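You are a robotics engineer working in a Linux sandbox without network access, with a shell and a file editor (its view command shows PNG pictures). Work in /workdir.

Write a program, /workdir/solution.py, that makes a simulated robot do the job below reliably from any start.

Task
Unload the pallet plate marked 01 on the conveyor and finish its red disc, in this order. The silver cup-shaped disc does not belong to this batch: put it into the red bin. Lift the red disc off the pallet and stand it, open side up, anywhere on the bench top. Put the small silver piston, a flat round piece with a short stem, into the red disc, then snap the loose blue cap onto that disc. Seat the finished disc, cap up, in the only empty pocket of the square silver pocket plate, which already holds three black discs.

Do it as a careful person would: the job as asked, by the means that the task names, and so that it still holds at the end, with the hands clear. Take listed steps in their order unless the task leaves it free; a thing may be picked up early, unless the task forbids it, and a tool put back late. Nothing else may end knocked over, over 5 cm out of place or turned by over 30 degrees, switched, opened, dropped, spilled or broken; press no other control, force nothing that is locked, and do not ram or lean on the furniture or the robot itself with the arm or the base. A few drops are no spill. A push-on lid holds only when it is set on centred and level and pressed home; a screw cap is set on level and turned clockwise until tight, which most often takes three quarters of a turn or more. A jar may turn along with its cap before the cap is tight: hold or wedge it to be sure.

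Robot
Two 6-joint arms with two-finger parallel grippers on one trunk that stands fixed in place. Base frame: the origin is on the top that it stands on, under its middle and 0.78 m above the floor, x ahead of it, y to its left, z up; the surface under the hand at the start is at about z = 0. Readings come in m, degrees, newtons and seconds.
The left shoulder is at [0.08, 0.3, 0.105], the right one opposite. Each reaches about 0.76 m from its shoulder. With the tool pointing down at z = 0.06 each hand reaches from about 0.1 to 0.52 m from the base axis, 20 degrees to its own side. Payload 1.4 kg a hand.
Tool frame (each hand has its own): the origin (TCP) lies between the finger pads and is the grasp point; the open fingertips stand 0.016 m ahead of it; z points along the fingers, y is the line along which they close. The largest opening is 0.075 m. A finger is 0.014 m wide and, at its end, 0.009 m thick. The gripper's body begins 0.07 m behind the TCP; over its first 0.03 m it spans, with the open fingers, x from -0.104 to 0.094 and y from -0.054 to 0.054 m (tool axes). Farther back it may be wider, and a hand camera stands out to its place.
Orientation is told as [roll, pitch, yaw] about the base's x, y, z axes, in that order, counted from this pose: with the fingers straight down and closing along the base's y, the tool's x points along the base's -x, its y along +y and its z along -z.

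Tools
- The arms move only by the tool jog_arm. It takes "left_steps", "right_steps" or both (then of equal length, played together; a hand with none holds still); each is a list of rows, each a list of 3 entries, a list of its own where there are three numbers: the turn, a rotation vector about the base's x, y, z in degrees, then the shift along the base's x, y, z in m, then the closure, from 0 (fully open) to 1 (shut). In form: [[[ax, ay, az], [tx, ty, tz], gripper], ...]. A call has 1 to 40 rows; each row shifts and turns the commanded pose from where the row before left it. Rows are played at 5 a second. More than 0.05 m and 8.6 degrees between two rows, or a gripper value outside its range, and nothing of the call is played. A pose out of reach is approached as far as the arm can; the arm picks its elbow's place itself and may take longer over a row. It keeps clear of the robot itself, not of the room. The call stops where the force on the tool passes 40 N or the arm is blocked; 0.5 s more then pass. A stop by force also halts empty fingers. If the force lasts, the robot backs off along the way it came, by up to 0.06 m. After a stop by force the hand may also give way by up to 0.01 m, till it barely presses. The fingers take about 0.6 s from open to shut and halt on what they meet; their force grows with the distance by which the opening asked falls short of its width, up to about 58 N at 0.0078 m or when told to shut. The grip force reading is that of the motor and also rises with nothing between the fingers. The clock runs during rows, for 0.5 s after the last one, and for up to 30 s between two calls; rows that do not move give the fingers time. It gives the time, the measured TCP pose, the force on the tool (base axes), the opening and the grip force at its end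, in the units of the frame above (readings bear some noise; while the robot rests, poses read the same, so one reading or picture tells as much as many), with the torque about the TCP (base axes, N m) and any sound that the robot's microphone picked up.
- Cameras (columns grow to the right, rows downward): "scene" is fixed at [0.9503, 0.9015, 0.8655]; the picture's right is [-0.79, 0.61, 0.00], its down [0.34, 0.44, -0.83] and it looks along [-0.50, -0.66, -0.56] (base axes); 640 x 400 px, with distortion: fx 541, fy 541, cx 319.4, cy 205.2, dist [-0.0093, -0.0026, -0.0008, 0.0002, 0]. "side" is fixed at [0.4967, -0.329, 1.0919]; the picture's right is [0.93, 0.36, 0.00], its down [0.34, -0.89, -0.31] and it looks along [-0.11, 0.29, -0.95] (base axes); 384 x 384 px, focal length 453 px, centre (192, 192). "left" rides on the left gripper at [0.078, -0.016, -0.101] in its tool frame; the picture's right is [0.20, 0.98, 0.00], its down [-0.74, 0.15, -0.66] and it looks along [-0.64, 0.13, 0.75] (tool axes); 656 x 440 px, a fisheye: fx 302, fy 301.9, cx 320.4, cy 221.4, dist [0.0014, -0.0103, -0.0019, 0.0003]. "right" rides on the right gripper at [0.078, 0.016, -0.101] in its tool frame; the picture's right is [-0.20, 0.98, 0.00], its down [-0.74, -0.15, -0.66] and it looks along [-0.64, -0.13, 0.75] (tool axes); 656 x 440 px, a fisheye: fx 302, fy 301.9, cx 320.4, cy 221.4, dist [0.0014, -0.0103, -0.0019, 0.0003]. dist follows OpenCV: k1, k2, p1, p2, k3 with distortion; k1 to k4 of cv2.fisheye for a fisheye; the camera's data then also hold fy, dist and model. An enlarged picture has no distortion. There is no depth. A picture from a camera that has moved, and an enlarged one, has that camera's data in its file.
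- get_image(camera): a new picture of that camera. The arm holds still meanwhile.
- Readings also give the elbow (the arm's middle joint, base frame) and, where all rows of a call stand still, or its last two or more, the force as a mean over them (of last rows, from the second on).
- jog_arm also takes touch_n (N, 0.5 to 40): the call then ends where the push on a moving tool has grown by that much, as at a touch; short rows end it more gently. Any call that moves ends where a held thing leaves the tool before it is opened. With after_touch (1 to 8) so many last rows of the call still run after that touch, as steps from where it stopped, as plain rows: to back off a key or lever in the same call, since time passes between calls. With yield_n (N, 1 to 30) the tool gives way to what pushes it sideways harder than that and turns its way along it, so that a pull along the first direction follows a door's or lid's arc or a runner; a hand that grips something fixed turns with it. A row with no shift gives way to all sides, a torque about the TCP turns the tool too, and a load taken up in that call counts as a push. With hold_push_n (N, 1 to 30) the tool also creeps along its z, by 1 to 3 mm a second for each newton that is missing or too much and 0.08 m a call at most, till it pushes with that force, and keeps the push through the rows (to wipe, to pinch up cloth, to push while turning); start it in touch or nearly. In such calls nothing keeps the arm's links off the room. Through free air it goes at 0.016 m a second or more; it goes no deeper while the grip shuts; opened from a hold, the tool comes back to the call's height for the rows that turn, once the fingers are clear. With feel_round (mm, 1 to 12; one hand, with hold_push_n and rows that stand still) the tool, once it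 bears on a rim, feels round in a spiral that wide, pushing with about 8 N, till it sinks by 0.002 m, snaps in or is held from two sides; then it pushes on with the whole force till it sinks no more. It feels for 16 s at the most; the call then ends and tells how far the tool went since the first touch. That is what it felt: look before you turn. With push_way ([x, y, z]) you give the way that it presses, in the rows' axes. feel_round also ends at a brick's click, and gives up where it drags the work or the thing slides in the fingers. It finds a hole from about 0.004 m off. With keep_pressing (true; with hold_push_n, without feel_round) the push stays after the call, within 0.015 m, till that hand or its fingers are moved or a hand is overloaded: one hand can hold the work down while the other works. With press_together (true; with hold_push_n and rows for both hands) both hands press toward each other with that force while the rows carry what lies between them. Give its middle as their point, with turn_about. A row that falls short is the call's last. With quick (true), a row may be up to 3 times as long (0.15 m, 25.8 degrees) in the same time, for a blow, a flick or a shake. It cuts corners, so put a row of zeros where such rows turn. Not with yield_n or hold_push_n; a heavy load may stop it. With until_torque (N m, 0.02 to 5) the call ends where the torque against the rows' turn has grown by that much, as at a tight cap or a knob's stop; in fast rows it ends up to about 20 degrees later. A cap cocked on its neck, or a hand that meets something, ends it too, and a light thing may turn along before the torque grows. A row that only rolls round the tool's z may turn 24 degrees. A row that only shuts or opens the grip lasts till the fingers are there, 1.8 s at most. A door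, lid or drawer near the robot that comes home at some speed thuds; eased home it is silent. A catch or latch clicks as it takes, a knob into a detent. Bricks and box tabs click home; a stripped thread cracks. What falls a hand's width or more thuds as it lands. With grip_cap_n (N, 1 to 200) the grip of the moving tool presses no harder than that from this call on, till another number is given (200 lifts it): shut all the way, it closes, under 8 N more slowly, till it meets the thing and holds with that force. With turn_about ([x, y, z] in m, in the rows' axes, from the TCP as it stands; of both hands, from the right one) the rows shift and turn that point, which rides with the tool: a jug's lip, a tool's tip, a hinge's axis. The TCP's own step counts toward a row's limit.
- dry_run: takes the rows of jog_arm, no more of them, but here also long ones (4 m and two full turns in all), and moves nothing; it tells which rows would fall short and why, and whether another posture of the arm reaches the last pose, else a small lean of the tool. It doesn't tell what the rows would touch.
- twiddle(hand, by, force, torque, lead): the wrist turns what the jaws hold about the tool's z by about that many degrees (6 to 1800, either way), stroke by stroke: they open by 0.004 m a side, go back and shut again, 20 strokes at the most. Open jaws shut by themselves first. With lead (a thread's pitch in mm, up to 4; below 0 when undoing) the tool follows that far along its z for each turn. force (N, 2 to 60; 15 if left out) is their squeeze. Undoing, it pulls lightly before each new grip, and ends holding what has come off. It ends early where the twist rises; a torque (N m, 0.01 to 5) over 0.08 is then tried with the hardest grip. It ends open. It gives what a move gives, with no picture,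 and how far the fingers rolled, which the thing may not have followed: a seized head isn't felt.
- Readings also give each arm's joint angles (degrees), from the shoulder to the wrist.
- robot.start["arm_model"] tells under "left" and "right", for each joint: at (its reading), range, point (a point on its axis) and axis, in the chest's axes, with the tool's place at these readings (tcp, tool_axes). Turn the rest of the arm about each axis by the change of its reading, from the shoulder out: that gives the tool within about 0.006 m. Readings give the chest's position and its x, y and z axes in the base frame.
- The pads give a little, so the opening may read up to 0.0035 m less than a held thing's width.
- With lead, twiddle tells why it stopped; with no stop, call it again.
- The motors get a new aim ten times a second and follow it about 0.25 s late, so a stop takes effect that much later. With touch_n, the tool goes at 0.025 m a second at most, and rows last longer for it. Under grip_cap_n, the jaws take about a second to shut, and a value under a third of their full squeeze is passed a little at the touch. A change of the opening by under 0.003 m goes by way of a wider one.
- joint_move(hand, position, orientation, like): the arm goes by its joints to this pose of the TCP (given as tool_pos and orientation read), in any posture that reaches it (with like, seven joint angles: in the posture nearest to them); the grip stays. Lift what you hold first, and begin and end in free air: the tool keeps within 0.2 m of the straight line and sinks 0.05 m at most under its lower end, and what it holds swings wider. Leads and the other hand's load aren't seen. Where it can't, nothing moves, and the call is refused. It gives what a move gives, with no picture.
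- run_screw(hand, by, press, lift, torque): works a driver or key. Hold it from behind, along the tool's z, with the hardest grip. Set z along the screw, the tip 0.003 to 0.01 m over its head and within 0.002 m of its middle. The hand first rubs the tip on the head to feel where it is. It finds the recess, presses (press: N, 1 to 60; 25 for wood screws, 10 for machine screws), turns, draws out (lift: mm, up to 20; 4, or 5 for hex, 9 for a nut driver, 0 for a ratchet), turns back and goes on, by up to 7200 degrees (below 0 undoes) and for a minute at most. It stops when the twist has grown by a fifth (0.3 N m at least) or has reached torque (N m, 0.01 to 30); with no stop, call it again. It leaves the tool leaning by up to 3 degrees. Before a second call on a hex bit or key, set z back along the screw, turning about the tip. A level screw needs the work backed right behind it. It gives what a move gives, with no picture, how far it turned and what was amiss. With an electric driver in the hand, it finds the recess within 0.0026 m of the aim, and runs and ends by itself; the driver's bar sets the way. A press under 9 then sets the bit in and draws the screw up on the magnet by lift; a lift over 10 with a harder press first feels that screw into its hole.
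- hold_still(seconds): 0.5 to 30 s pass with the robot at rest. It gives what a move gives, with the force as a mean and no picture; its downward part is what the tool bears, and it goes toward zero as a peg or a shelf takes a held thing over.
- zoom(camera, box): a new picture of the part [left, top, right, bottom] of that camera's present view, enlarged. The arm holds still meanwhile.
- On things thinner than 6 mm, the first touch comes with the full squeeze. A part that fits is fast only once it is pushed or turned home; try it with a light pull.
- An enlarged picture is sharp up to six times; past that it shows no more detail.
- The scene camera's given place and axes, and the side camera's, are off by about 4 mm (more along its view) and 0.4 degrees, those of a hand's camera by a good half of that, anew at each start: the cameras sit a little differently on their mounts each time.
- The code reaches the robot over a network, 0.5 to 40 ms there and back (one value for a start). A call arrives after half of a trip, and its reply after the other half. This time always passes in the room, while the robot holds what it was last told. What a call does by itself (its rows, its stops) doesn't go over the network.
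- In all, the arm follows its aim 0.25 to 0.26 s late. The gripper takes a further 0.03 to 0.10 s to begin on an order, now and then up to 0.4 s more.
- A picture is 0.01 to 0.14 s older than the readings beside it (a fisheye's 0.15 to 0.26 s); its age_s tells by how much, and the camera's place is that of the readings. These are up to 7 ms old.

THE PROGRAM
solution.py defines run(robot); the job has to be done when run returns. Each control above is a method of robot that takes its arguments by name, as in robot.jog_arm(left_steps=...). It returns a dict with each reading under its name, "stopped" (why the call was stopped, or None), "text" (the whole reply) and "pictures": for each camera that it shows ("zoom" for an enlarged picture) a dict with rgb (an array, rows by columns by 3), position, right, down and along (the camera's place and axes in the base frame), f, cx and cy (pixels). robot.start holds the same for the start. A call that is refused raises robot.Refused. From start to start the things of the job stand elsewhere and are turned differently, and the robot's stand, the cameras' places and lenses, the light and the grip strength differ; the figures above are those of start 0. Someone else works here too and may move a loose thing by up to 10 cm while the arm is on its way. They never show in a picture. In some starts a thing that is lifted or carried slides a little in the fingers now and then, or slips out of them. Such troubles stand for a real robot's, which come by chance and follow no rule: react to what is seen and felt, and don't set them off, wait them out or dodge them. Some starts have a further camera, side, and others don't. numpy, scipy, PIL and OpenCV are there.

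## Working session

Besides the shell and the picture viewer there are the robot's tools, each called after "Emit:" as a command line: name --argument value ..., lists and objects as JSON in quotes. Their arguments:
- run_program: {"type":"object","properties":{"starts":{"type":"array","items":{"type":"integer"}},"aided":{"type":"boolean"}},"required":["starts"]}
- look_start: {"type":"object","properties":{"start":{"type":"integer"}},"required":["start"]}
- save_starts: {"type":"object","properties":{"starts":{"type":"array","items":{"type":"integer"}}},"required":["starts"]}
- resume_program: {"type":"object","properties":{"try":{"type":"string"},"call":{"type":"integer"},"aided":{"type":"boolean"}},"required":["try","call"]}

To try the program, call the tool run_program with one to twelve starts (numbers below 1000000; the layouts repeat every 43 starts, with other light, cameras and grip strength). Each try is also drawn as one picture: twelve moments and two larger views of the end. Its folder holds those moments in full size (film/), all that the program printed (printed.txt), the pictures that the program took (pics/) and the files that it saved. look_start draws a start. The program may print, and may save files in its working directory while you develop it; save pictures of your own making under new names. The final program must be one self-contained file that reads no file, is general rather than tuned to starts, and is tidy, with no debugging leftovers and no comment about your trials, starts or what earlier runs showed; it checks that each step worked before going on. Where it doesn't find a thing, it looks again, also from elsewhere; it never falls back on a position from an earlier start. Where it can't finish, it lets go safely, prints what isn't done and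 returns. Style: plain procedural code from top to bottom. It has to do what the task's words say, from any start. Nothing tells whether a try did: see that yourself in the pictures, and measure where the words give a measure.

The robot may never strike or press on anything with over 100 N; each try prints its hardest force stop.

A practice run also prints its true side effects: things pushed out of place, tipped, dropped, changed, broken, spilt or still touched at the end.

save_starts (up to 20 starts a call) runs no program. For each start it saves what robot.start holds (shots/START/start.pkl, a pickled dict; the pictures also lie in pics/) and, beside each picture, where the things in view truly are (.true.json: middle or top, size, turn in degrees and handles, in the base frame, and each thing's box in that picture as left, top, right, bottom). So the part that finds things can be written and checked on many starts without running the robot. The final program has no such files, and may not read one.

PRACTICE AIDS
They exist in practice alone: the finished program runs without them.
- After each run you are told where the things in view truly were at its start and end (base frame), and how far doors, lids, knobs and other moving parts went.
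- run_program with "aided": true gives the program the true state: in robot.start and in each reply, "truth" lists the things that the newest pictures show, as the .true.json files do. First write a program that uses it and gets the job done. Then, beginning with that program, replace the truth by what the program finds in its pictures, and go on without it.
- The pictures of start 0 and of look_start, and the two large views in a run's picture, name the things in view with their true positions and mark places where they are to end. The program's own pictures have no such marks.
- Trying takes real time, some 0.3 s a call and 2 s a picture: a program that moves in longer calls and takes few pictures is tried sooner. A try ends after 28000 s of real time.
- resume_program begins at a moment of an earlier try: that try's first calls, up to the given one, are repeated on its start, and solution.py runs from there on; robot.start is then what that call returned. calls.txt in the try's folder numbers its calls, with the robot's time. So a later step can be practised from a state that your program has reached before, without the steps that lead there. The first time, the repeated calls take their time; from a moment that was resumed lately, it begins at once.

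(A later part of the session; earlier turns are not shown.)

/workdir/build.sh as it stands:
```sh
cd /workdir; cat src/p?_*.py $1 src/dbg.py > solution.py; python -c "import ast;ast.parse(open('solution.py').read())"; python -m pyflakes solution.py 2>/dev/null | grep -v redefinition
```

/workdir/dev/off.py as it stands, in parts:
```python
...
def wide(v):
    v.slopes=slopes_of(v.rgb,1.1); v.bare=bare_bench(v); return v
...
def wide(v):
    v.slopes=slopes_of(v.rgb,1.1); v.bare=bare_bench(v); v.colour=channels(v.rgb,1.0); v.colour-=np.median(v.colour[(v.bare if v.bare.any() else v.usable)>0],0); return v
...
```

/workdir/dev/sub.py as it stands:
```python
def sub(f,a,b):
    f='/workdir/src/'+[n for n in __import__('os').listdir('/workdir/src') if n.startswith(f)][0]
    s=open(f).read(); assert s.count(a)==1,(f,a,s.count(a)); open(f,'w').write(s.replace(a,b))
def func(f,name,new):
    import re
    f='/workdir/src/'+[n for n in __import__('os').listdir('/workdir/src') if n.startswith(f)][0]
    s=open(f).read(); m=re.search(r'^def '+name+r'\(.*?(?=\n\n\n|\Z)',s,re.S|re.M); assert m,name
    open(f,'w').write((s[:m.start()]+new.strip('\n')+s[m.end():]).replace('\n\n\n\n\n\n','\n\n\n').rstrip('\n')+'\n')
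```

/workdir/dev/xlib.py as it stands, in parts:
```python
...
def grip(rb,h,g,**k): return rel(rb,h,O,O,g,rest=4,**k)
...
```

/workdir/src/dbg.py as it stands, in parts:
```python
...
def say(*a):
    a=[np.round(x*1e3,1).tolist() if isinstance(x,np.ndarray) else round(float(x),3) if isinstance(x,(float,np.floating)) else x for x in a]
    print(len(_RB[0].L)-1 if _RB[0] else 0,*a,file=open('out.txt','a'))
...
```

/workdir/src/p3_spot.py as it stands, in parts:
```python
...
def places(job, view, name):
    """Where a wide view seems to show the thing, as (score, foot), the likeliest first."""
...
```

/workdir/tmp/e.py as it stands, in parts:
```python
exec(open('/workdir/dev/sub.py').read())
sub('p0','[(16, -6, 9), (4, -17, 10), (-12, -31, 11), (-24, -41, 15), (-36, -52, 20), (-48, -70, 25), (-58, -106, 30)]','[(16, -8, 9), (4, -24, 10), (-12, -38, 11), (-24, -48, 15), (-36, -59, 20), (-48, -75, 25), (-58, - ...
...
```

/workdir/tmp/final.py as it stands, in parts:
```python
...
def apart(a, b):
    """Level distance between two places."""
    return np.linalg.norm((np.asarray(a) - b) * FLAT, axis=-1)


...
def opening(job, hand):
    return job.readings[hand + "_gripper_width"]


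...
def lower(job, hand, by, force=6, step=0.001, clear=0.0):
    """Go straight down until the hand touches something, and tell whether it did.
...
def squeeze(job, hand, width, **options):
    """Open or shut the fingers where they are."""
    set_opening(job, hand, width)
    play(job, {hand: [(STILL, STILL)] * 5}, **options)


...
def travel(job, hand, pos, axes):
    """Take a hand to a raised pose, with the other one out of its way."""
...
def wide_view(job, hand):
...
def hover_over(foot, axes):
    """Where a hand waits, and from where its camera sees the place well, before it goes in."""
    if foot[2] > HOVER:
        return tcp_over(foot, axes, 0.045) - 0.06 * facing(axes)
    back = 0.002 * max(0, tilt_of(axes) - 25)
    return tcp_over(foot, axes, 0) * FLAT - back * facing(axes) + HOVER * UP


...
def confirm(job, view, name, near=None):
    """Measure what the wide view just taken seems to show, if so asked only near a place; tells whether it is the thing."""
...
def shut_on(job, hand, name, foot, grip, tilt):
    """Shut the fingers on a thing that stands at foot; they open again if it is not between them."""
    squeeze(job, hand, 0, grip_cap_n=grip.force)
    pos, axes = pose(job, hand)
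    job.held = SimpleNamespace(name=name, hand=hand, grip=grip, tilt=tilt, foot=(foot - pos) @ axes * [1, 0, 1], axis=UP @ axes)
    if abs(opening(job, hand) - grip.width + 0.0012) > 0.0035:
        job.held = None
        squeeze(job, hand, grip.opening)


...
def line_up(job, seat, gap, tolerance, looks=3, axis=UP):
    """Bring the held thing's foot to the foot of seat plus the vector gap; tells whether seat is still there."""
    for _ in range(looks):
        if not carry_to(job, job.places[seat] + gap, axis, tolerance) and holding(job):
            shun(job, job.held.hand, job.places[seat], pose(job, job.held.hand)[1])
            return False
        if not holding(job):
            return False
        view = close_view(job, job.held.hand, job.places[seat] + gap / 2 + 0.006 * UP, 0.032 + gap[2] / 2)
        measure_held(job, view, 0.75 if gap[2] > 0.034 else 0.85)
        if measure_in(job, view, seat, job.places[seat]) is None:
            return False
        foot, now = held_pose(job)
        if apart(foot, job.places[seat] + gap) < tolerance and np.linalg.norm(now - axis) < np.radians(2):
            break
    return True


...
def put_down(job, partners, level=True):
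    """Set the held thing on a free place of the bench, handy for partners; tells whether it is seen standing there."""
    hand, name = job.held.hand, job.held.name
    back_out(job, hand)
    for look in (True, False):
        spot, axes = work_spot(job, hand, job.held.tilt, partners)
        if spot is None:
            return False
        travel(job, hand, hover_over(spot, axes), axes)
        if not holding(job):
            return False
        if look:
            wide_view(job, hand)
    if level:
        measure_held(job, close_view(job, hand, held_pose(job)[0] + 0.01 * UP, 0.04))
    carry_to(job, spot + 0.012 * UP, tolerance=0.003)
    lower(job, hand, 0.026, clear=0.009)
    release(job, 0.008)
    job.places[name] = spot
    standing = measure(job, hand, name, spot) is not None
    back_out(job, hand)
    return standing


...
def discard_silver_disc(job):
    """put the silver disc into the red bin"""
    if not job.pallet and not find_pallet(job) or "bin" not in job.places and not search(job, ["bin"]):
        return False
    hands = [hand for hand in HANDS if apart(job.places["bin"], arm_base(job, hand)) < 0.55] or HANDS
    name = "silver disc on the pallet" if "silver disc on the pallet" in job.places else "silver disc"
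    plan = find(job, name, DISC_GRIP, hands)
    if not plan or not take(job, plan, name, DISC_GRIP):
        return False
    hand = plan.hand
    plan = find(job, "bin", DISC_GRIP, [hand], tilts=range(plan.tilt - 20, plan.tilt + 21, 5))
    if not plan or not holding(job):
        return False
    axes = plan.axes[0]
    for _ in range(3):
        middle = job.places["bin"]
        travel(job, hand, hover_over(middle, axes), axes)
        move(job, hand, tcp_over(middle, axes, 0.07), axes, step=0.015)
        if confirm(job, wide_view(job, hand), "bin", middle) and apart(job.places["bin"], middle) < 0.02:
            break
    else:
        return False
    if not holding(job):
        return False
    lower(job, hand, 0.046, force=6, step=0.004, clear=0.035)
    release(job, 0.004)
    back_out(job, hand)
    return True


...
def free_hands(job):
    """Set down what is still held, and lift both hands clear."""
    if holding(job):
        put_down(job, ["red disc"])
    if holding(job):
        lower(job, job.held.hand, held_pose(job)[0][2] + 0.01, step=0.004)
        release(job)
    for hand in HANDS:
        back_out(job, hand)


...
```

View /workdir/tmp/a.png

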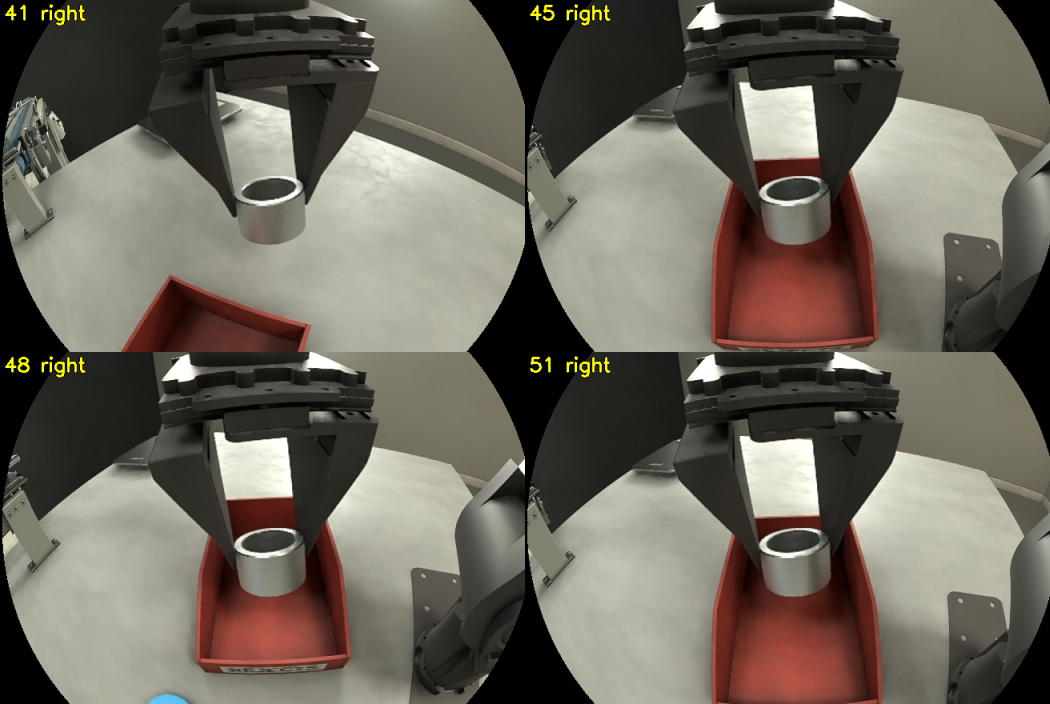

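```bash
cd /workdir; cat > tmp/e1.py <<'E'
exec(open('/workdir/dev/sub.py').read())
func('p6','holding','''
def gripping(job):
    """Whether the thing that was taken is still between the fingers."""
    if job.held and opening(job, job.held.hand) < 0.003:
        say('LOST', job.held.name, opening(job, job.held.hand))
        job.places.pop(job.held.name, None)
        job.held = None
    return job.held is not None


def holding(job):
    """Whether the thing that was taken is still held squarely, by its full width."""
    return gripping(job) and abs(opening(job, job.held.hand) - job.held.grip.width + 0.0012) < 0.0035
''')
sub('p6','''    if abs(opening(job, hand) - grip.width + 0.0012) > 0.0035:
        job.held = None
        squeeze(job, hand, grip.opening)''','''    if not holding(job):
        job.held, job.places[name] = None, foot
        squeeze(job, hand, grip.opening)''')
sub('p6','''        travel(job, hand, hover_over(spot, axes), axes)
        if not holding(job):
            return False
        if look:''','''        travel(job, hand, hover_over(spot, axes), axes)
        if not gripping(job):
            return False
        if look:''')
sub('p9','''    if holding(job):
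        put_down(job, ["red disc"])
    if holding(job):
''','''    if gripping(job):
        put_down(job, ["red disc"])
    if gripping(job):
''')
sub('p7','''        if confirm(job, wide_view(job, hand), "bin", middle) and apart(job.places["bin"], middle) < 0.02:
            break
''','''        if confirm(job, wide_view(job, hand), "bin", middle) and apart(job.places["bin"], middle) < 0.02:
            break
        if apart(job.places["bin"], middle) < 0.05:
            job.places["bin"] = (job.places["bin"] + middle) / 2
''')
E
python tmp/e1.py; grep -n "shut_on\|holding(job)" src/*.py
```

```text
src/p6_hand.py:14:def holding(job):
src/p6_hand.py:57:def shut_on(job, hand, name, foot, grip, tilt):
src/p6_hand.py:63:    if not holding(job):
src/p6_hand.py:79:        shut_on(job, hand, name.replace(" on the pallet", ""), foot, grip, plan.tilt)
src/p6_hand.py:84:    return holding(job)
src/p6_hand.py:120:        if not carry_to(job, job.places[seat] + gap, axis, tolerance) and holding(job):
src/p6_hand.py:124:        if not holding(job):
src/p6_hand.py:144:        if not plan or not holding(job):
src/p6_hand.py:148:            return holding(job)
src/p7_steps.py:16:    if not plan or not holding(job):
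src/p7_steps.py:29:    if not holding(job):
src/p7_steps.py:114:        if not holding(job):
src/p7_steps.py:136:    if not holding(job):
src/p7_steps.py:242:    if not holding(job) or held_pose(job)[0][2] > floor[2] + 0.011:
src/p7_steps.py:253:            shut_on(job, hand, "finished disc", floor + 0.005 * UP, FINISHED_GRIP, tilt_of(axes))
```

```bash
cd /workdir; cat > tmp/e1.py <<'E'
exec(open('/workdir/dev/sub.py').read())
sub('p6','''    if not holding(job):
        job.held, job.places[name] = None, foot
        squeeze(job, hand, grip.opening)''','''    if not spans(job, hand, grip):
        job.held = None
        squeeze(job, hand, grip.opening)''')
func('p6','holding','''
def spans(job, hand, grip):
    """Whether a hand's fingers stand as far apart as the part is wide."""
    return abs(opening(job, hand) - grip.width + 0.0012) < 0.0035


def holding(job):
    """Whether the thing that was taken is still held squarely, by its full width."""
    return gripping(job) and spans(job, job.held.hand, job.held.grip)
''')
sub('p7','''    if not plan or not holding(job):
        return False
    axes = plan.axes[0]
    for _ in range(3):
        middle''','''    if not plan or not gripping(job):
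        return False
    axes = plan.axes[0]
    for _ in range(3):
        middle''')
sub('p7','''    if not holding(job):
        return False
    lower(job, hand, 0.046''','''    if not gripping(job):
        return False
    lower(job, hand, 0.046''')
E
python tmp/e1.py; sh build.sh
```

```text
(no output)
```

Emit:
run_program --starts '[66,67,68,69,70,71,72,73]' --aided true

```text
start 66: the program ran to its end; ended at 395 s after 269 calls; force stops 0; side effects: none; picture: runs/045_start66/film.png
truly, at the start (base frame, m): disc middle [0.564, -0.015, 0.161], turned 0.0 degrees; rejects bin middle [0.334, -0.395, 0.025], turned -111.0 degrees; disc middle [0.564, 0.111, 0.161], turned 0.0 degrees; work bench top [0.225, 0.4, 0.0], turned 0.0 degrees; piston middle [0.377, 0.104, 0.008], turned -96.0 degrees; silver plate second pocket top [0.347, 0.026, 0.008], turned 0.0 degrees; conveyor stop button middle [0.432, 0.399, 0.06], slid to -0.0 (shut 0.0, open 0.004); emergency stop middle [0.49, 0.399, 0.081], slid to 0.0 (shut 0.0, open 0.008); conveyor start button middle [0.432, 0.438, 0.06], slid to -0.0 (shut 0.0, open 0.004); belt speed dial middle [0.441, 0.485, 0.064], turned to 0.0 degrees (shut -45.0, open 45.0); parts scale middle [0.588, -0.35, 0.009], turned 0.0 degrees; cap middle [0.25, -0.167, 0.004], turned 0.0 degrees; destination switch middle [0.443, 0.553, 0.064], turned to -45.0 degrees (shut -45.0, open 45.0); disc middle [0.413, -0.04, 0.019], turned 0.0 degrees; main switch middle [0.496, 0.553, 0.064], turned to 90.0 degrees (shut 0.0, open 90.0); disc middle [0.347, -0.04, 0.019], turned 0.0 degrees
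truly, at the end (base frame, m): disc middle [0.333, -0.396, 0.016], turned -45.0 degrees; rejects bin middle [0.334, -0.395, 0.025], turned -111.0 degrees; disc middle [0.348, 0.028, 0.021], turned -25.0 degrees; work bench top [0.225, 0.4, 0.0], turned 0.0 degrees; piston middle [0.348, 0.028, 0.021], turned -115.0 degrees; silver plate second pocket top [0.349, 0.029, 0.008], turned -1.0 degrees; disc tray middle [0.265, 0.55, 0.008], turned 0.0 degrees; conveyor stop button middle [0.432, 0.399, 0.06], slid to -0.0 (shut 0.0, open 0.004); belt speed dial middle [0.441, 0.485, 0.064], turned to 0.0 degrees (shut -45.0, open 45.0); destination switch middle [0.443, 0.553, 0.064], turned to -45.0 degrees (shut -45.0, open 45.0); emergency stop middle [0.49, 0.399, 0.081], slid to 0.0 (shut 0.0, open 0.008); main switch middle [0.496, 0.553, 0.064], turned to 90.0 degrees (shut 0.0, open 90.0); pallet gate middle [0.471, 0.65, 0.135], slid to 0.0 (shut 0.0, open 0.024); parts scale middle [0.588, -0.35, 0.009], turned 0.0 degrees; parts scale tare button middle [0.64, -0.412, 0.019], slid to -0.0 (shut 0.0, open 0.002)
truly, parts that move: conveyor stop button slides from 0 (shut) to 4 (open) mm: -0 at the start, -0 to -0 on the way, -0 at the end; emergency stop slides from 0 (shut) to 8 (open) mm: 0 at the start, 0 to 0 on the way, 0 at the end; conveyor start button slides from 0 (shut) to 4 (open) mm: -0 at the start, -0 to -0 on the way, -0 at the end; belt speed dial turns from -45 (shut) to 45 (open) degrees: 0 at the start, 0 to 0 on the way, 0 at the end; destination switch turns from -45 (shut) to 45 (open) degrees: -45 at the start, -45 to -45 on the way, -45 at the end; main switch turns from 0 (shut) to 90 (open) degrees: 90 at the start, 90 to 90 on the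 way, 90 at the end; parts scale tare button slides from 0 (shut) to 2 (open) mm: -0 at the start, -0 to -0 on the way, -0 at the end; pallet gate slides from 0 (shut) to 24 (open) mm: 0 at the start, 0 to 0 on the way, 0 at the end

start 67: the program ran to its end; ended at 553 s after 358 calls; force stops 0; side effects: none; picture: runs/045_start67/film.png
truly, at the start (base frame, m): disc middle [0.564, -0.065, 0.161], turned 0.0 degrees; rejects bin middle [0.343, -0.265, 0.025], turned -52.0 degrees; disc middle [0.564, 0.061, 0.161], turned 0.0 degrees; work bench top [0.225, 0.35, 0.0], turned 0.0 degrees; piston middle [0.301, 0.234, 0.008], turned -63.0 degrees; silver plate second pocket top [0.463, 0.073, 0.008], turned 0.0 degrees; conveyor stop button middle [0.432, 0.349, 0.06], slid to -0.0 (shut 0.0, open 0.004); emergency stop middle [0.49, 0.349, 0.081], slid to 0.0 (shut 0.0, open 0.008); conveyor start button middle [0.432, 0.388, 0.06], slid to -0.0 (shut 0.0, open 0.004); belt speed dial middle [0.441, 0.435, 0.064], turned to 0.0 degrees (shut -45.0, open 45.0); destination switch middle [0.443, 0.503, 0.064], turned to -45.0 degrees (shut -45.0, open 45.0); cap middle [0.366, -0.12, 0.004], turned 0.0 degrees; main switch middle [0.496, 0.503, 0.064], turned to 90.0 degrees (shut 0.0, open 90.0); parts scale middle [0.588, -0.4, 0.009], turned 0.0 degrees; disc tray middle [0.265, 0.5, 0.008], turned 0.0 degrees; cap middle [0.529, 0.073, 0.031], turned 0.0 degrees
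truly, at the end (base frame, m): disc middle [0.344, -0.265, 0.016], turned -37.0 degrees; rejects bin middle [0.343, -0.265, 0.025], turned -52.0 degrees; disc middle [0.463, 0.072, 0.021], turned -23.0 degrees; work bench top [0.225, 0.35, 0.0], turned 0.0 degrees; piston middle [0.463, 0.071, 0.021], turned 157.0 degrees; silver plate second pocket top [0.463, 0.073, 0.008], turned 0.0 degrees; disc tray middle [0.265, 0.5, 0.008], turned 0.0 degrees; belt speed dial middle [0.441, 0.435, 0.064], turned to 0.0 degrees (shut -45.0, open 45.0); conveyor start button middle [0.432, 0.388, 0.06], slid to -0.0 (shut 0.0, open 0.004); destination switch middle [0.443, 0.503, 0.064], turned to -45.0 degrees (shut -45.0, open 45.0); conveyor stop button middle [0.432, 0.349, 0.06], slid to -0.0 (shut 0.0, open 0.004); pallet gate middle [0.471, 0.6, 0.135], slid to 0.0 (shut 0.0, open 0.024); emergency stop middle [0.49, 0.349, 0.081], slid to 0.0 (shut 0.0, open 0.008); main switch middle [0.496, 0.503, 0.064], turned to 90.0 degrees (shut 0.0, open 90.0); parts scale middle [0.588, -0.4, 0.009], turned 0.0 degrees; parts scale tare button middle [0.64, -0.462, 0.019], slid to -0.0 (shut 0.0, open 0.002)
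truly, parts that move: conveyor stop button slides from 0 (shut) to 4 (open) mm: -0 at the start, -0 to -0 on the way, -0 at the end; emergency stop slides from 0 (shut) to 8 (open) mm: 0 at the start, 0 to 0 on the way, 0 at the end; conveyor start button slides from 0 (shut) to 4 (open) mm: -0 at the start, -0 to -0 on the way, -0 at the end; belt speed dial turns from -45 (shut) to 45 (open) degrees: 0 at the start, 0 to 0 on the way, 0 at the end; destination switch turns from -45 (shut) to 45 (open) degrees: -45 at the start, -45 to -45 on the way, -45 at the end; main switch turns from 0 (shut) to 90 (open) degrees: 90 at the start, 90 to 90 on the way, 90 at the end; pallet gate slides from 0 (shut) to 24 (open) mm: 0 at the start, 0 to 0 on the way, 0 at the end; measure button slides from 0 (shut) to 4 (open) mm: -0 at the start, -0 to -0 on the way, -0 at the end

start 68: the program ran to its end; ended at 293 s after 211 calls; force stops 1, the hardest at 40 N; side effects: none; picture: runs/045_start68/film.png
truly, at the start (base frame, m): disc middle [0.564, -0.015, 0.161], turned 0.0 degrees; rejects bin middle [0.318, -0.359, 0.025], turned 178.0 degrees; disc middle [0.564, 0.111, 0.161], turned 0.0 degrees; work bench top [0.225, 0.4, 0.0], turned 0.0 degrees; piston middle [0.357, 0.055, 0.008], turned -21.0 degrees; silver plate second pocket top [0.347, -0.021, 0.008], turned 0.0 degrees; conveyor stop button middle [0.432, 0.399, 0.06], slid to -0.0 (shut 0.0, open 0.004); emergency stop middle [0.49, 0.399, 0.081], slid to 0.0 (shut 0.0, open 0.008); conveyor start button middle [0.432, 0.438, 0.06], slid to -0.0 (shut 0.0, open 0.004); belt speed dial middle [0.441, 0.485, 0.064], turned to 0.0 degrees (shut -45.0, open 45.0); cap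 middle [0.25, -0.214, 0.004], turned 0.0 degrees; parts scale middle [0.588, -0.35, 0.009], turned 0.0 degrees; disc middle [0.413, -0.087, 0.019], turned 0.0 degrees; disc middle [0.347, -0.087, 0.019], turned 0.0 degrees; destination switch middle [0.443, 0.553, 0.064], turned to -45.0 degrees (shut -45.0, open 45.0); pocket plate middle [0.38, -0.054, 0.008], turned 0.0 degrees
truly, at the end (base frame, m): disc middle [0.303, -0.358, 0.016], turned -40.0 degrees; rejects bin middle [0.318, -0.359, 0.025], turned 178.0 degrees; disc middle [0.345, -0.021, 0.021], turned -65.0 degrees; work bench top [0.225, 0.4, 0.0], turned 0.0 degrees; piston middle [0.345, -0.021, 0.021], turned -64.0 degrees; silver plate second pocket top [0.347, -0.021, 0.008], turned 0.0 degrees; disc tray middle [0.265, 0.55, 0.008], turned 0.0 degrees; conveyor start button middle [0.432, 0.438, 0.06], slid to -0.0 (shut 0.0, open 0.004); conveyor stop button middle [0.432, 0.399, 0.06], slid to -0.0 (shut 0.0, open 0.004); emergency stop middle [0.49, 0.399, 0.081], slid to 0.0 (shut 0.0, open 0.008); main switch middle [0.496, 0.553, 0.064], turned to 90.0 degrees (shut 0.0, open 90.0); disc middle [0.347, -0.087, 0.019], turned 0.0 degrees; parts scale middle [0.588, -0.35, 0.009], turned 0.0 degrees; disc middle [0.413, -0.087, 0.019], turned 0.0 degrees
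truly, parts that move: conveyor stop button slides from 0 (shut) to 4 (open) mm: -0 at the start, -0 to -0 on the way, -0 at the end; emergency stop slides from 0 (shut) to 8 (open) mm: 0 at the start, 0 to 0 on the way, 0 at the end; conveyor start button slides from 0 (shut) to 4 (open) mm: -0 at the start, -0 to -0 on the way, -0 at the end; belt speed dial turns from -45 (shut) to 45 (open) degrees: 0 at the start, 0 to 0 on the way, 0 at the end; destination switch turns from -45 (shut) to 45 (open) degrees: -45 at the start, -45 to -45 on the way, -45 at the end; parts scale tare button slides from 0 (shut) to 2 (open) mm: -0 at the start, -0 to -0 on the way, -0 at the end; main switch turns from 0 (shut) to 90 (open) degrees: 90 at the start, 90 to 90 on the way, 90 at the end; pallet gate slides from 0 (shut) to 24 (open) mm: 0 at the start, 0 to 0 on the way, 0 at the end

start 69: the program ran to its end; ended at 391 s after 281 calls; force stops 0; side effects: none; picture: runs/045_start69/film.png
truly, at the start (base frame, m): disc middle [0.564, -0.065, 0.161], turned 0.0 degrees; rejects bin middle [0.465, -0.227, 0.025], turned -169.0 degrees; disc middle [0.564, 0.061, 0.161], turned 0.0 degrees; work bench top [0.225, 0.35, 0.0], turned 0.0 degrees; piston middle [0.278, 0.121, 0.008], turned 153.0 degrees; silver plate second pocket top [0.347, 0.041, 0.008], turned 0.0 degrees; conveyor stop button middle [0.432, 0.349, 0.06], slid to -0.0 (shut 0.0, open 0.004); emergency stop middle [0.49, 0.349, 0.081], slid to 0.0 (shut 0.0, open 0.008); conveyor start button middle [0.432, 0.388, 0.06], slid to -0.0 (shut 0.0, open 0.004); belt speed dial middle [0.441, 0.435, 0.064], turned to 0.0 degrees (shut -45.0, open 45.0); destination switch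 middle [0.443, 0.503, 0.064], turned to -45.0 degrees (shut -45.0, open 45.0); main switch middle [0.496, 0.503, 0.064], turned to 90.0 degrees (shut 0.0, open 90.0); cap middle [0.25, -0.152, 0.004], turned 0.0 degrees; parts scale middle [0.588, -0.4, 0.009], turned 0.0 degrees; disc tray middle [0.265, 0.5, 0.008], turned 0.0 degrees; cap middle [0.413, 0.041, 0.031], turned 0.0 degrees
truly, at the end (base frame, m): disc middle [0.446, -0.242, 0.016], turned 25.0 degrees; rejects bin middle [0.465, -0.228, 0.025], turned -169.0 degrees; disc middle [0.347, 0.041, 0.021], turned -2.0 degrees; work bench top [0.225, 0.35, 0.0], turned 0.0 degrees; piston middle [0.346, 0.042, 0.021], turned 148.0 degrees; silver plate second pocket top [0.347, 0.041, 0.008], turned 0.0 degrees; disc tray middle [0.265, 0.5, 0.008], turned 0.0 degrees; belt speed dial middle [0.441, 0.435, 0.064], turned to 0.0 degrees (shut -45.0, open 45.0); conveyor start button middle [0.432, 0.388, 0.06], slid to -0.0 (shut 0.0, open 0.004); destination switch middle [0.443, 0.503, 0.064], turned to -45.0 degrees (shut -45.0, open 45.0); conveyor stop button middle [0.432, 0.349, 0.06], slid to -0.0 (shut 0.0, open 0.004); emergency stop middle [0.49, 0.349, 0.081], slid to 0.0 (shut 0.0, open 0.008); main switch middle [0.496, 0.503, 0.064], turned to 90.0 degrees (shut 0.0, open 90.0); parts scale middle [0.588, -0.4, 0.009], turned 0.0 degrees; cap middle [0.347, 0.041, 0.033], turned 15.0 degrees
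truly, parts that move: conveyor stop button slides from 0 (shut) to 4 (open) mm: -0 at the start, -0 to -0 on the way, -0 at the end; emergency stop slides from 0 (shut) to 8 (open) mm: 0 at the start, 0 to 0 on the way, 0 at the end; conveyor start button slides from 0 (shut) to 4 (open) mm: -0 at the start, -0 to -0 on the way, -0 at the end; belt speed dial turns from -45 (shut) to 45 (open) degrees: 0 at the start, 0 to 0 on the way, 0 at the end; destination switch turns from -45 (shut) to 45 (open) degrees: -45 at the start, -45 to -45 on the way, -45 at the end; main switch turns from 0 (shut) to 90 (open) degrees: 90 at the start, 90 to 90 on the way, 90 at the end; pallet gate slides from 0 (shut) to 24 (open) mm: 0 at the start, 0 to 0 on the way, 0 at the end; measure button slides from 0 (shut) to 4 (open) mm: -0 at the start, -0 to -0 on the way, -0 at the end

start 70: the program ran to its end; ended at 756 s after 508 calls; force stops 13, the hardest at 60 N; side effects: gate was changed; picture: runs/045_start70/film.png
truly, at the start (base frame, m): disc middle [0.564, -0.365, 0.161], turned 0.0 degrees; rejects bin middle [0.186, -0.616, 0.025], turned -124.0 degrees; disc middle [0.564, -0.239, 0.161], turned 0.0 degrees; work bench top [0.225, 0.05, 0.0], turned 0.0 degrees; piston middle [0.221, -0.058, 0.008], turned 180.0 degrees; silver plate second pocket top [0.289, -0.227, 0.008], turned 0.0 degrees; pallet gate middle [0.471, 0.3, 0.135], slid to 0.0 (shut 0.0, open 0.024); destination switch middle [0.443, 0.203, 0.064], turned to -45.0 degrees (shut -45.0, open 45.0); main switch middle [0.496, 0.203, 0.064], turned to 90.0 degrees (shut 0.0, open 90.0); measure button middle [0.336, 0.41, 0.027], slid to -0.0 (shut 0.0, open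 0.004); cap middle [0.192, -0.42, 0.004], turned 0.0 degrees; belt speed dial middle [0.441, 0.135, 0.064], turned to 0.0 degrees (shut -45.0, open 45.0); disc tray middle [0.265, 0.2, 0.008], turned 0.0 degrees; conveyor start button middle [0.432, 0.088, 0.06], slid to -0.0 (shut 0.0, open 0.004); conveyor stop button middle [0.432, 0.049, 0.06], slid to -0.0 (shut 0.0, open 0.004); emergency stop middle [0.49, 0.049, 0.081], slid to 0.0 (shut 0.0, open 0.008)
truly, at the end (base frame, m): disc middle [0.189, -0.616, 0.016], turned -41.0 degrees; rejects bin middle [0.186, -0.616, 0.025], turned -124.0 degrees; disc middle [0.149, 0.06, 0.013], turned 29.0 degrees; work bench top [0.225, 0.05, 0.0], turned 0.0 degrees; piston middle [0.149, 0.061, 0.013], turned 179.0 degrees; silver plate second pocket top [0.289, -0.227, 0.008], turned 0.0 degrees; measure button middle [0.336, 0.41, 0.027], slid to -0.0 (shut 0.0, open 0.004); disc middle [0.289, -0.293, 0.019], turned 0.0 degrees; press ram middle [0.4, 0.6, 0.195], slid to 0.0 (shut 0.0, open 0.066); disc middle [0.355, -0.293, 0.019], turned 0.0 degrees; press lever middle [0.435, 0.555, 0.32], turned to -0.0 degrees (shut 0.0, open 90.0); pocket plate middle [0.322, -0.26, 0.008], turned 0.0 degrees; cap middle [0.355, -0.227, 0.031], turned 0.0 degrees; disc middle [0.355, -0.227, 0.019], turned 0.0 degrees; pallet gate middle [0.485, 0.3, 0.135], slid to 0.0146 (shut 0.0, open 0.024); disc tray middle [0.265, 0.2, 0.008], turned 0.0 degrees
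truly, parts that move: pallet gate slides from 0 (shut) to 24 (open) mm: 0 at the start, 0 to 14.6 on the way, 14.6 at the end; destination switch turns from -45 (shut) to 45 (open) degrees: -45 at the start, -45 to -45 on the way, -45 at the end; main switch turns from 0 (shut) to 90 (open) degrees: 90 at the start, 90 to 90 on the way, 90 at the end; measure button slides from 0 (shut) to 4 (open) mm: -0 at the start, -0 to -0 on the way, -0 at the end; belt speed dial turns from -45 (shut) to 45 (open) degrees: 0 at the start, 0 to 0 on the way, 0 at the end; conveyor start button slides from 0 (shut) to 4 (open) mm: -0 at the start, -0 to -0 on the way, -0 at the end; conveyor stop button slides from 0 (shut) to 4 (open) mm: -0 at the start, -0 to -0 on the way, -0 at the end; emergency stop slides from 0 (shut) to 8 (open) mm: 0 at the start, 0 to 0 on the way, 0 at the end
Not done: seat the finished disc in the empty pocket

start 71: the program ran to its end; ended at 275 s after 198 calls; force stops 0; side effects: none; picture: runs/045_start71/film.png
truly, at the start (base frame, m): disc middle [0.564, -0.015, 0.161], turned 0.0 degrees; rejects bin middle [0.405, -0.27, 0.025], turned 131.0 degrees; disc middle [0.564, 0.111, 0.161], turned 0.0 degrees; work bench top [0.225, 0.4, 0.0], turned 0.0 degrees; piston middle [0.318, 0.094, 0.008], turned 139.0 degrees; silver plate second pocket top [0.347, 0.021, 0.008], turned 0.0 degrees; conveyor stop button middle [0.432, 0.399, 0.06], slid to -0.0 (shut 0.0, open 0.004); emergency stop middle [0.49, 0.399, 0.081], slid to 0.0 (shut 0.0, open 0.008); conveyor start button middle [0.432, 0.438, 0.06], slid to -0.0 (shut 0.0, open 0.004); belt speed dial middle [0.441, 0.485, 0.064], turned to 0.0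 degrees (shut -45.0, open 45.0); parts scale middle [0.588, -0.35, 0.009], turned 0.0 degrees; cap middle [0.25, -0.172, 0.004], turned 0.0 degrees; destination switch middle [0.443, 0.553, 0.064], turned to -45.0 degrees (shut -45.0, open 45.0); disc middle [0.413, -0.045, 0.019], turned 0.0 degrees; disc middle [0.347, -0.045, 0.019], turned 0.0 degrees; main switch middle [0.496, 0.553, 0.064], turned to 90.0 degrees (shut 0.0, open 90.0)
truly, at the end (base frame, m): disc middle [0.391, -0.268, 0.016], turned -23.0 degrees; rejects bin middle [0.405, -0.27, 0.025], turned 131.0 degrees; disc middle [0.346, 0.021, 0.021], turned -21.0 degrees; work bench top [0.225, 0.4, 0.0], turned 0.0 degrees; piston middle [0.346, 0.02, 0.021], turned 99.0 degrees; silver plate second pocket top [0.347, 0.021, 0.008], turned 0.0 degrees; disc tray middle [0.265, 0.55, 0.008], turned 0.0 degrees; conveyor start button middle [0.432, 0.438, 0.06], slid to -0.0 (shut 0.0, open 0.004); conveyor stop button middle [0.432, 0.399, 0.06], slid to -0.0 (shut 0.0, open 0.004); belt speed dial middle [0.441, 0.485, 0.064], turned to 0.0 degrees (shut -45.0, open 45.0); destination switch middle [0.443, 0.553, 0.064], turned to -45.0 degrees (shut -45.0, open 45.0); emergency stop middle [0.49, 0.399, 0.081], slid to 0.0 (shut 0.0, open 0.008); main switch middle [0.496, 0.553, 0.064], turned to 90.0 degrees (shut 0.0, open 90.0); pallet gate middle [0.471, 0.65, 0.135], slid to 0.0 (shut 0.0, open 0.024); measure button middle [0.336, 0.76, 0.027], slid to -0.0 (shut 0.0, open 0.004); parts scale middle [0.588, -0.35, 0.009], turned 0.0 degrees
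truly, parts that move: conveyor stop button slides from 0 (shut) to 4 (open) mm: -0 at the start, -0 to -0 on the way, -0 at the end; emergency stop slides from 0 (shut) to 8 (open) mm: 0 at the start, 0 to 0 on the way, 0 at the end; conveyor start button slides from 0 (shut) to 4 (open) mm: -0 at the start, -0 to -0 on the way, -0 at the end; belt speed dial turns from -45 (shut) to 45 (open) degrees: 0 at the start, 0 to 0 on the way, 0 at the end; destination switch turns from -45 (shut) to 45 (open) degrees: -45 at the start, -45 to -45 on the way, -45 at the end; main switch turns from 0 (shut) to 90 (open) degrees: 90 at the start, 90 to 90 on the way, 90 at the end; parts scale tare button slides from 0 (shut) to 2 (open) mm: -0 at the start, -0 to -0 on the way, -0 at the end; pallet gate slides from 0 (shut) to 24 (open) mm: 0 at the start, 0 to 0 on the way, 0 at the end

start 72: the program ran to its end; ended at 317 s after 215 calls; force stops 0; side effects: none; picture: runs/045_start72/film.png
truly, at the start (base frame, m): disc middle [0.564, -0.065, 0.161], turned 0.0 degrees; rejects bin middle [0.419, -0.251, 0.025], turned 105.0 degrees; disc middle [0.564, 0.061, 0.161], turned 0.0 degrees; work bench top [0.225, 0.35, 0.0], turned 0.0 degrees; piston middle [0.426, 0.139, 0.008], turned -43.0 degrees; silver plate second pocket top [0.514, 0.073, 0.008], turned 0.0 degrees; conveyor stop button middle [0.432, 0.349, 0.06], slid to -0.0 (shut 0.0, open 0.004); emergency stop middle [0.49, 0.349, 0.081], slid to 0.0 (shut 0.0, open 0.008); conveyor start button middle [0.432, 0.388, 0.06], slid to -0.0 (shut 0.0, open 0.004); belt speed dial middle [0.441, 0.435, 0.064], turned to 0.0 degrees (shut -45.0, open 45.0); cap middle [0.417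, -0.12, 0.004], turned 0.0 degrees; destination switch middle [0.443, 0.503, 0.064], turned to -45.0 degrees (shut -45.0, open 45.0); main switch middle [0.496, 0.503, 0.064], turned to 90.0 degrees (shut 0.0, open 90.0); parts scale middle [0.588, -0.4, 0.009], turned 0.0 degrees; disc tray middle [0.265, 0.5, 0.008], turned 0.0 degrees; cap middle [0.58, 0.073, 0.031], turned 0.0 degrees
truly, at the end (base frame, m): disc middle [0.423, -0.267, 0.016], turned 90.0 degrees; rejects bin middle [0.419, -0.251, 0.025], turned 105.0 degrees; disc middle [0.513, 0.072, 0.021], turned 56.0 degrees; work bench top [0.225, 0.35, 0.0], turned 0.0 degrees; piston middle [0.513, 0.072, 0.021], turned -4.0 degrees; silver plate second pocket top [0.514, 0.073, 0.008], turned 0.0 degrees; disc tray middle [0.265, 0.5, 0.008], turned 0.0 degrees; conveyor stop button middle [0.432, 0.349, 0.06], slid to -0.0 (shut 0.0, open 0.004); pallet gate middle [0.471, 0.6, 0.135], slid to 0.0 (shut 0.0, open 0.024); emergency stop middle [0.49, 0.349, 0.081], slid to 0.0 (shut 0.0, open 0.008); measure button middle [0.336, 0.71, 0.027], slid to -0.0 (shut 0.0, open 0.004); parts scale middle [0.588, -0.4, 0.009], turned 0.0 degrees; parts scale tare button middle [0.64, -0.462, 0.019], slid to -0.0 (shut 0.0, open 0.002)
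truly, parts that move: conveyor stop button slides from 0 (shut) to 4 (open) mm: -0 at the start, -0 to -0 on the way, -0 at the end; emergency stop slides from 0 (shut) to 8 (open) mm: 0 at the start, 0 to 0 on the way, 0 at the end; conveyor start button slides from 0 (shut) to 4 (open) mm: -0 at the start, -0 to -0 on the way, -0 at the end; belt speed dial turns from -45 (shut) to 45 (open) degrees: 0 at the start, 0 to 0 on the way, 0 at the end; destination switch turns from -45 (shut) to 45 (open) degrees: -45 at the start, -45 to -45 on the way, -45 at the end; main switch turns from 0 (shut) to 90 (open) degrees: 90 at the start, 90 to 90 on the way, 90 at the end; parts scale tare button slides from 0 (shut) to 2 (open) mm: -0 at the start, -0 to -0 on the way, -0 at the end; pallet gate slides from 0 (shut) to 24 (open) mm: 0 at the start, 0 to 0 on the way, 0 at the end

start 73: the program ran to its end; ended at 285 s after 206 calls; force stops 1, the hardest at 40 N; side effects: none; picture: runs/045_start73/film.png
truly, at the start (base frame, m): disc middle [0.564, -0.065, 0.161], turned 0.0 degrees; rejects bin middle [0.299, -0.34, 0.025], turned 73.0 degrees; disc middle [0.564, 0.061, 0.161], turned 0.0 degrees; work bench top [0.225, 0.35, 0.0], turned 0.0 degrees; piston middle [0.355, 0.267, 0.008], turned 67.0 degrees; silver plate second pocket top [0.347, 0.022, 0.008], turned 0.0 degrees; conveyor stop button middle [0.432, 0.349, 0.06], slid to -0.0 (shut 0.0, open 0.004); emergency stop middle [0.49, 0.349, 0.081], slid to 0.0 (shut 0.0, open 0.008); conveyor start button middle [0.432, 0.388, 0.06], slid to -0.0 (shut 0.0, open 0.004); belt speed dial middle [0.441, 0.435, 0.064], turned to 0.0 degrees (shut -45.0, open 45.0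); destination switch middle [0.443, 0.503, 0.064], turned to -45.0 degrees (shut -45.0, open 45.0); cap middle [0.25, -0.171, 0.004], turned 0.0 degrees; main switch middle [0.496, 0.503, 0.064], turned to 90.0 degrees (shut 0.0, open 90.0); parts scale middle [0.588, -0.4, 0.009], turned 0.0 degrees; disc tray middle [0.265, 0.5, 0.008], turned 0.0 degrees; disc middle [0.413, -0.044, 0.019], turned 0.0 degrees
truly, at the end (base frame, m): disc middle [0.288, -0.341, 0.016], turned -7.0 degrees; rejects bin middle [0.299, -0.34, 0.025], turned 73.0 degrees; disc middle [0.346, 0.023, 0.021], turned 42.0 degrees; work bench top [0.225, 0.35, 0.0], turned 0.0 degrees; piston middle [0.346, 0.023, 0.021], turned -40.0 degrees; silver plate second pocket top [0.347, 0.022, 0.008], turned 0.0 degrees; disc tray middle [0.265, 0.5, 0.008], turned 0.0 degrees; belt speed dial middle [0.441, 0.435, 0.064], turned to 0.0 degrees (shut -45.0, open 45.0); conveyor start button middle [0.432, 0.388, 0.06], slid to -0.0 (shut 0.0, open 0.004); conveyor stop button middle [0.432, 0.349, 0.06], slid to -0.0 (shut 0.0, open 0.004); destination switch middle [0.443, 0.503, 0.064], turned to -45.0 degrees (shut -45.0, open 45.0); emergency stop middle [0.49, 0.349, 0.081], slid to 0.0 (shut 0.0, open 0.008); pallet gate middle [0.471, 0.6, 0.135], slid to 0.0 (shut 0.0, open 0.024); main switch middle [0.496, 0.503, 0.064], turned to 90.0 degrees (shut 0.0, open 90.0); measure button middle [0.336, 0.71, 0.027], slid to -0.0 (shut 0.0, open 0.004); parts scale middle [0.588, -0.4, 0.009], turned 0.0 degrees
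truly, parts that move: conveyor stop button slides from 0 (shut) to 4 (open) mm: -0 at the start, -0 to -0 on the way, -0 at the end; emergency stop slides from 0 (shut) to 8 (open) mm: 0 at the start, 0 to 0 on the way, 0 at the end; conveyor start button slides from 0 (shut) to 4 (open) mm: -0 at the start, -0 to -0 on the way, -0 at the end; belt speed dial turns from -45 (shut) to 45 (open) degrees: 0 at the start, 0 to 0 on the way, 0 at the end; destination switch turns from -45 (shut) to 45 (open) degrees: -45 at the start, -45 to -45 on the way, -45 at the end; main switch turns from 0 (shut) to 90 (open) degrees: 90 at the start, 90 to 90 on the way, 90 at the end; pallet gate slides from 0 (shut) to 24 (open) mm: 0 at the start, 0 to 0 on the way, 0 at the end; measure button slides from 0 (shut) to 4 (open) mm: -0 at the start, -0 to -0 on the way, -0 at the end
```

```bash
cd /workdir; python dev/sum.py 045; cat runs/045_*/printed.txt | head
```

```text
045_start66 11:DISCARD 32:thud 34:LOST-silver 34:DISCARD 65:risk1.1 72:STAND down 98:INSERT down tip8 182:SNAP cap0.8F pressT 230:SEAT pk[4.8,-3.7,0.1]4.5 | 269 calls 530s
045_start67 11:DISCARD 33:thud 36:LOST-silver 36:DISCARD 68:STAND down 93:INSERT 113:thud 116:LOST-piston 116:INSERT tip9 175:SNAP 197:LOST-cap 197:SNAP 208:risk0.8 cap5.7F pressT 252:SEAT pk[20.4,-10.0,19.2]4.5 down 319:SEAT pk[-0.1,5.5,6.0]4.5 | 358 calls 726s
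045_start68 12:DISCARD 37:risk0.9 44:STAND down 68:INSERT tip9 108:STOP(the force on the tool passed i) 116:SNAP cap7.4F pressT 172:SEAT pk[0.6,1.0,2.8]4.331 | 211 calls 388s
045_start69 13:DISCARD 45:STAND 58:thud 59:LOST-red 59:STAND 69:INSERT 79:BUMP-piston 81:INSERT 89:risk0.9 94:risk1.5 105:missed 108:INSERT tip4 tip3 tip9 189:SNAP cap3.8F centre pressT 243:SEAT pk[-0.1,0.3,5.1]4.421 | 281 calls 507s
045_start70 19:reach 23:reach 32:DISCARD 40:DISCARD 69:STAND down 92:INSERT tip7 139:SNAP blk cap5.3F pressT 192:SEAT 195:STOP(the force on the tool passed i) 196:STOP(the force on the tool passed i) 219:STOP(the force on the tool passed i) 220:STOP(the force on the tool passed i) 223:STOP(the arm was blocked (forearm o) 233:STOP(the arm was blocked (forearm o) 234:STOP(the force on the tool passed i) 238:STOP(the arm was blocked (forearm o) 249:STOP(the force on the tool passed i) 250:STOP(the arm was blocked (forearm o) 253:BUMP-pocket 255:STOP(the arm was blocked (forearm o) 256:STOP(the arm was blocked (hand on s) 259:STOP(the arm was blocked (forearm o) down 267:SEAT 269:STOP(the force on the tool passed i) 270:STOP(the arm was blocked (forearm o) 276:STOP(the arm was blocked (forearm o) 277:STOP(the arm was blocked (forearm o) 279:STOP(the force on the tool passed i) 304:STOP(the arm was blocked (forearm o) 305:STOP(the force on the tool passed i) 308:BUMP-pocket 310:STOP(the arm was blocked (forearm o) 311:STOP(the arm was blocked (forearm o) down 321:SEAT 323:STOP(the arm was blocked (forearm o) 324:STOP(the arm was blocked (hand on s) 345:STOP(the arm was blocked (forearm o) 346:STOP(the arm was blocked (forearm o) 349:BUMP-pocket 351:STOP(the arm was blocked (forearm o) down 362:SEAT 364:STOP(the arm was blocked; the comma) 365:STOP(the arm was blocked; the comma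) 389:STOP(the force on the tool passed i) 390:STOP(the force on the tool passed i) 405:STOP(the arm was blocked (forearm o) 406:STOP(the arm was blocked (forearm o) 409:BUMP-pocket down 422:SEAT 424:STOP(the arm was blocked; the comma) 425:STOP(the arm was blocked; the comma) blk 447:STOP(the arm was blocked (forearm o) 448:STOP(the arm was blocked (hand on s) 451:reach 452:reach 452:BUMP-pocket 454:STOP(the arm was blocked (forearm o) down 465:SEAT 467:STOP(the force on the tool passed i) 468:STOP(the force on the tool passed i) 471:risk0.8 490:STOP(the arm was blocked (forearm o) 491:STOP(the arm was blocked (forearm o) 494:BUMP-pocket 496:STOP(the arm was blocked (forearm o) down | 508 calls 1097s
045_start71 13:DISCARD 37:risk0.8 44:STAND down 68:INSERT tip8 113:SNAP cap5.6F pressT 161:SEAT pk[1.6,-2.5,0.8]4.125 | 198 calls 366s
045_start72 12:DISCARD 44:STAND down 68:INSERT tip9 122:SNAP cap5.3F pressT 169:SEAT pk[-1.5,-2.0,3.0]4.223 | 215 calls 423s
045_start73 15:DISCARD 47:STAND down 70:INSERT tip8 107:STOP(the force on the tool passed i) 115:SNAP cap1.2F pressT 168:SEAT pk[-1.4,0.6,3.7]4.499 | 206 calls 382s
Not done: seat the finished disc in the empty pocket
```

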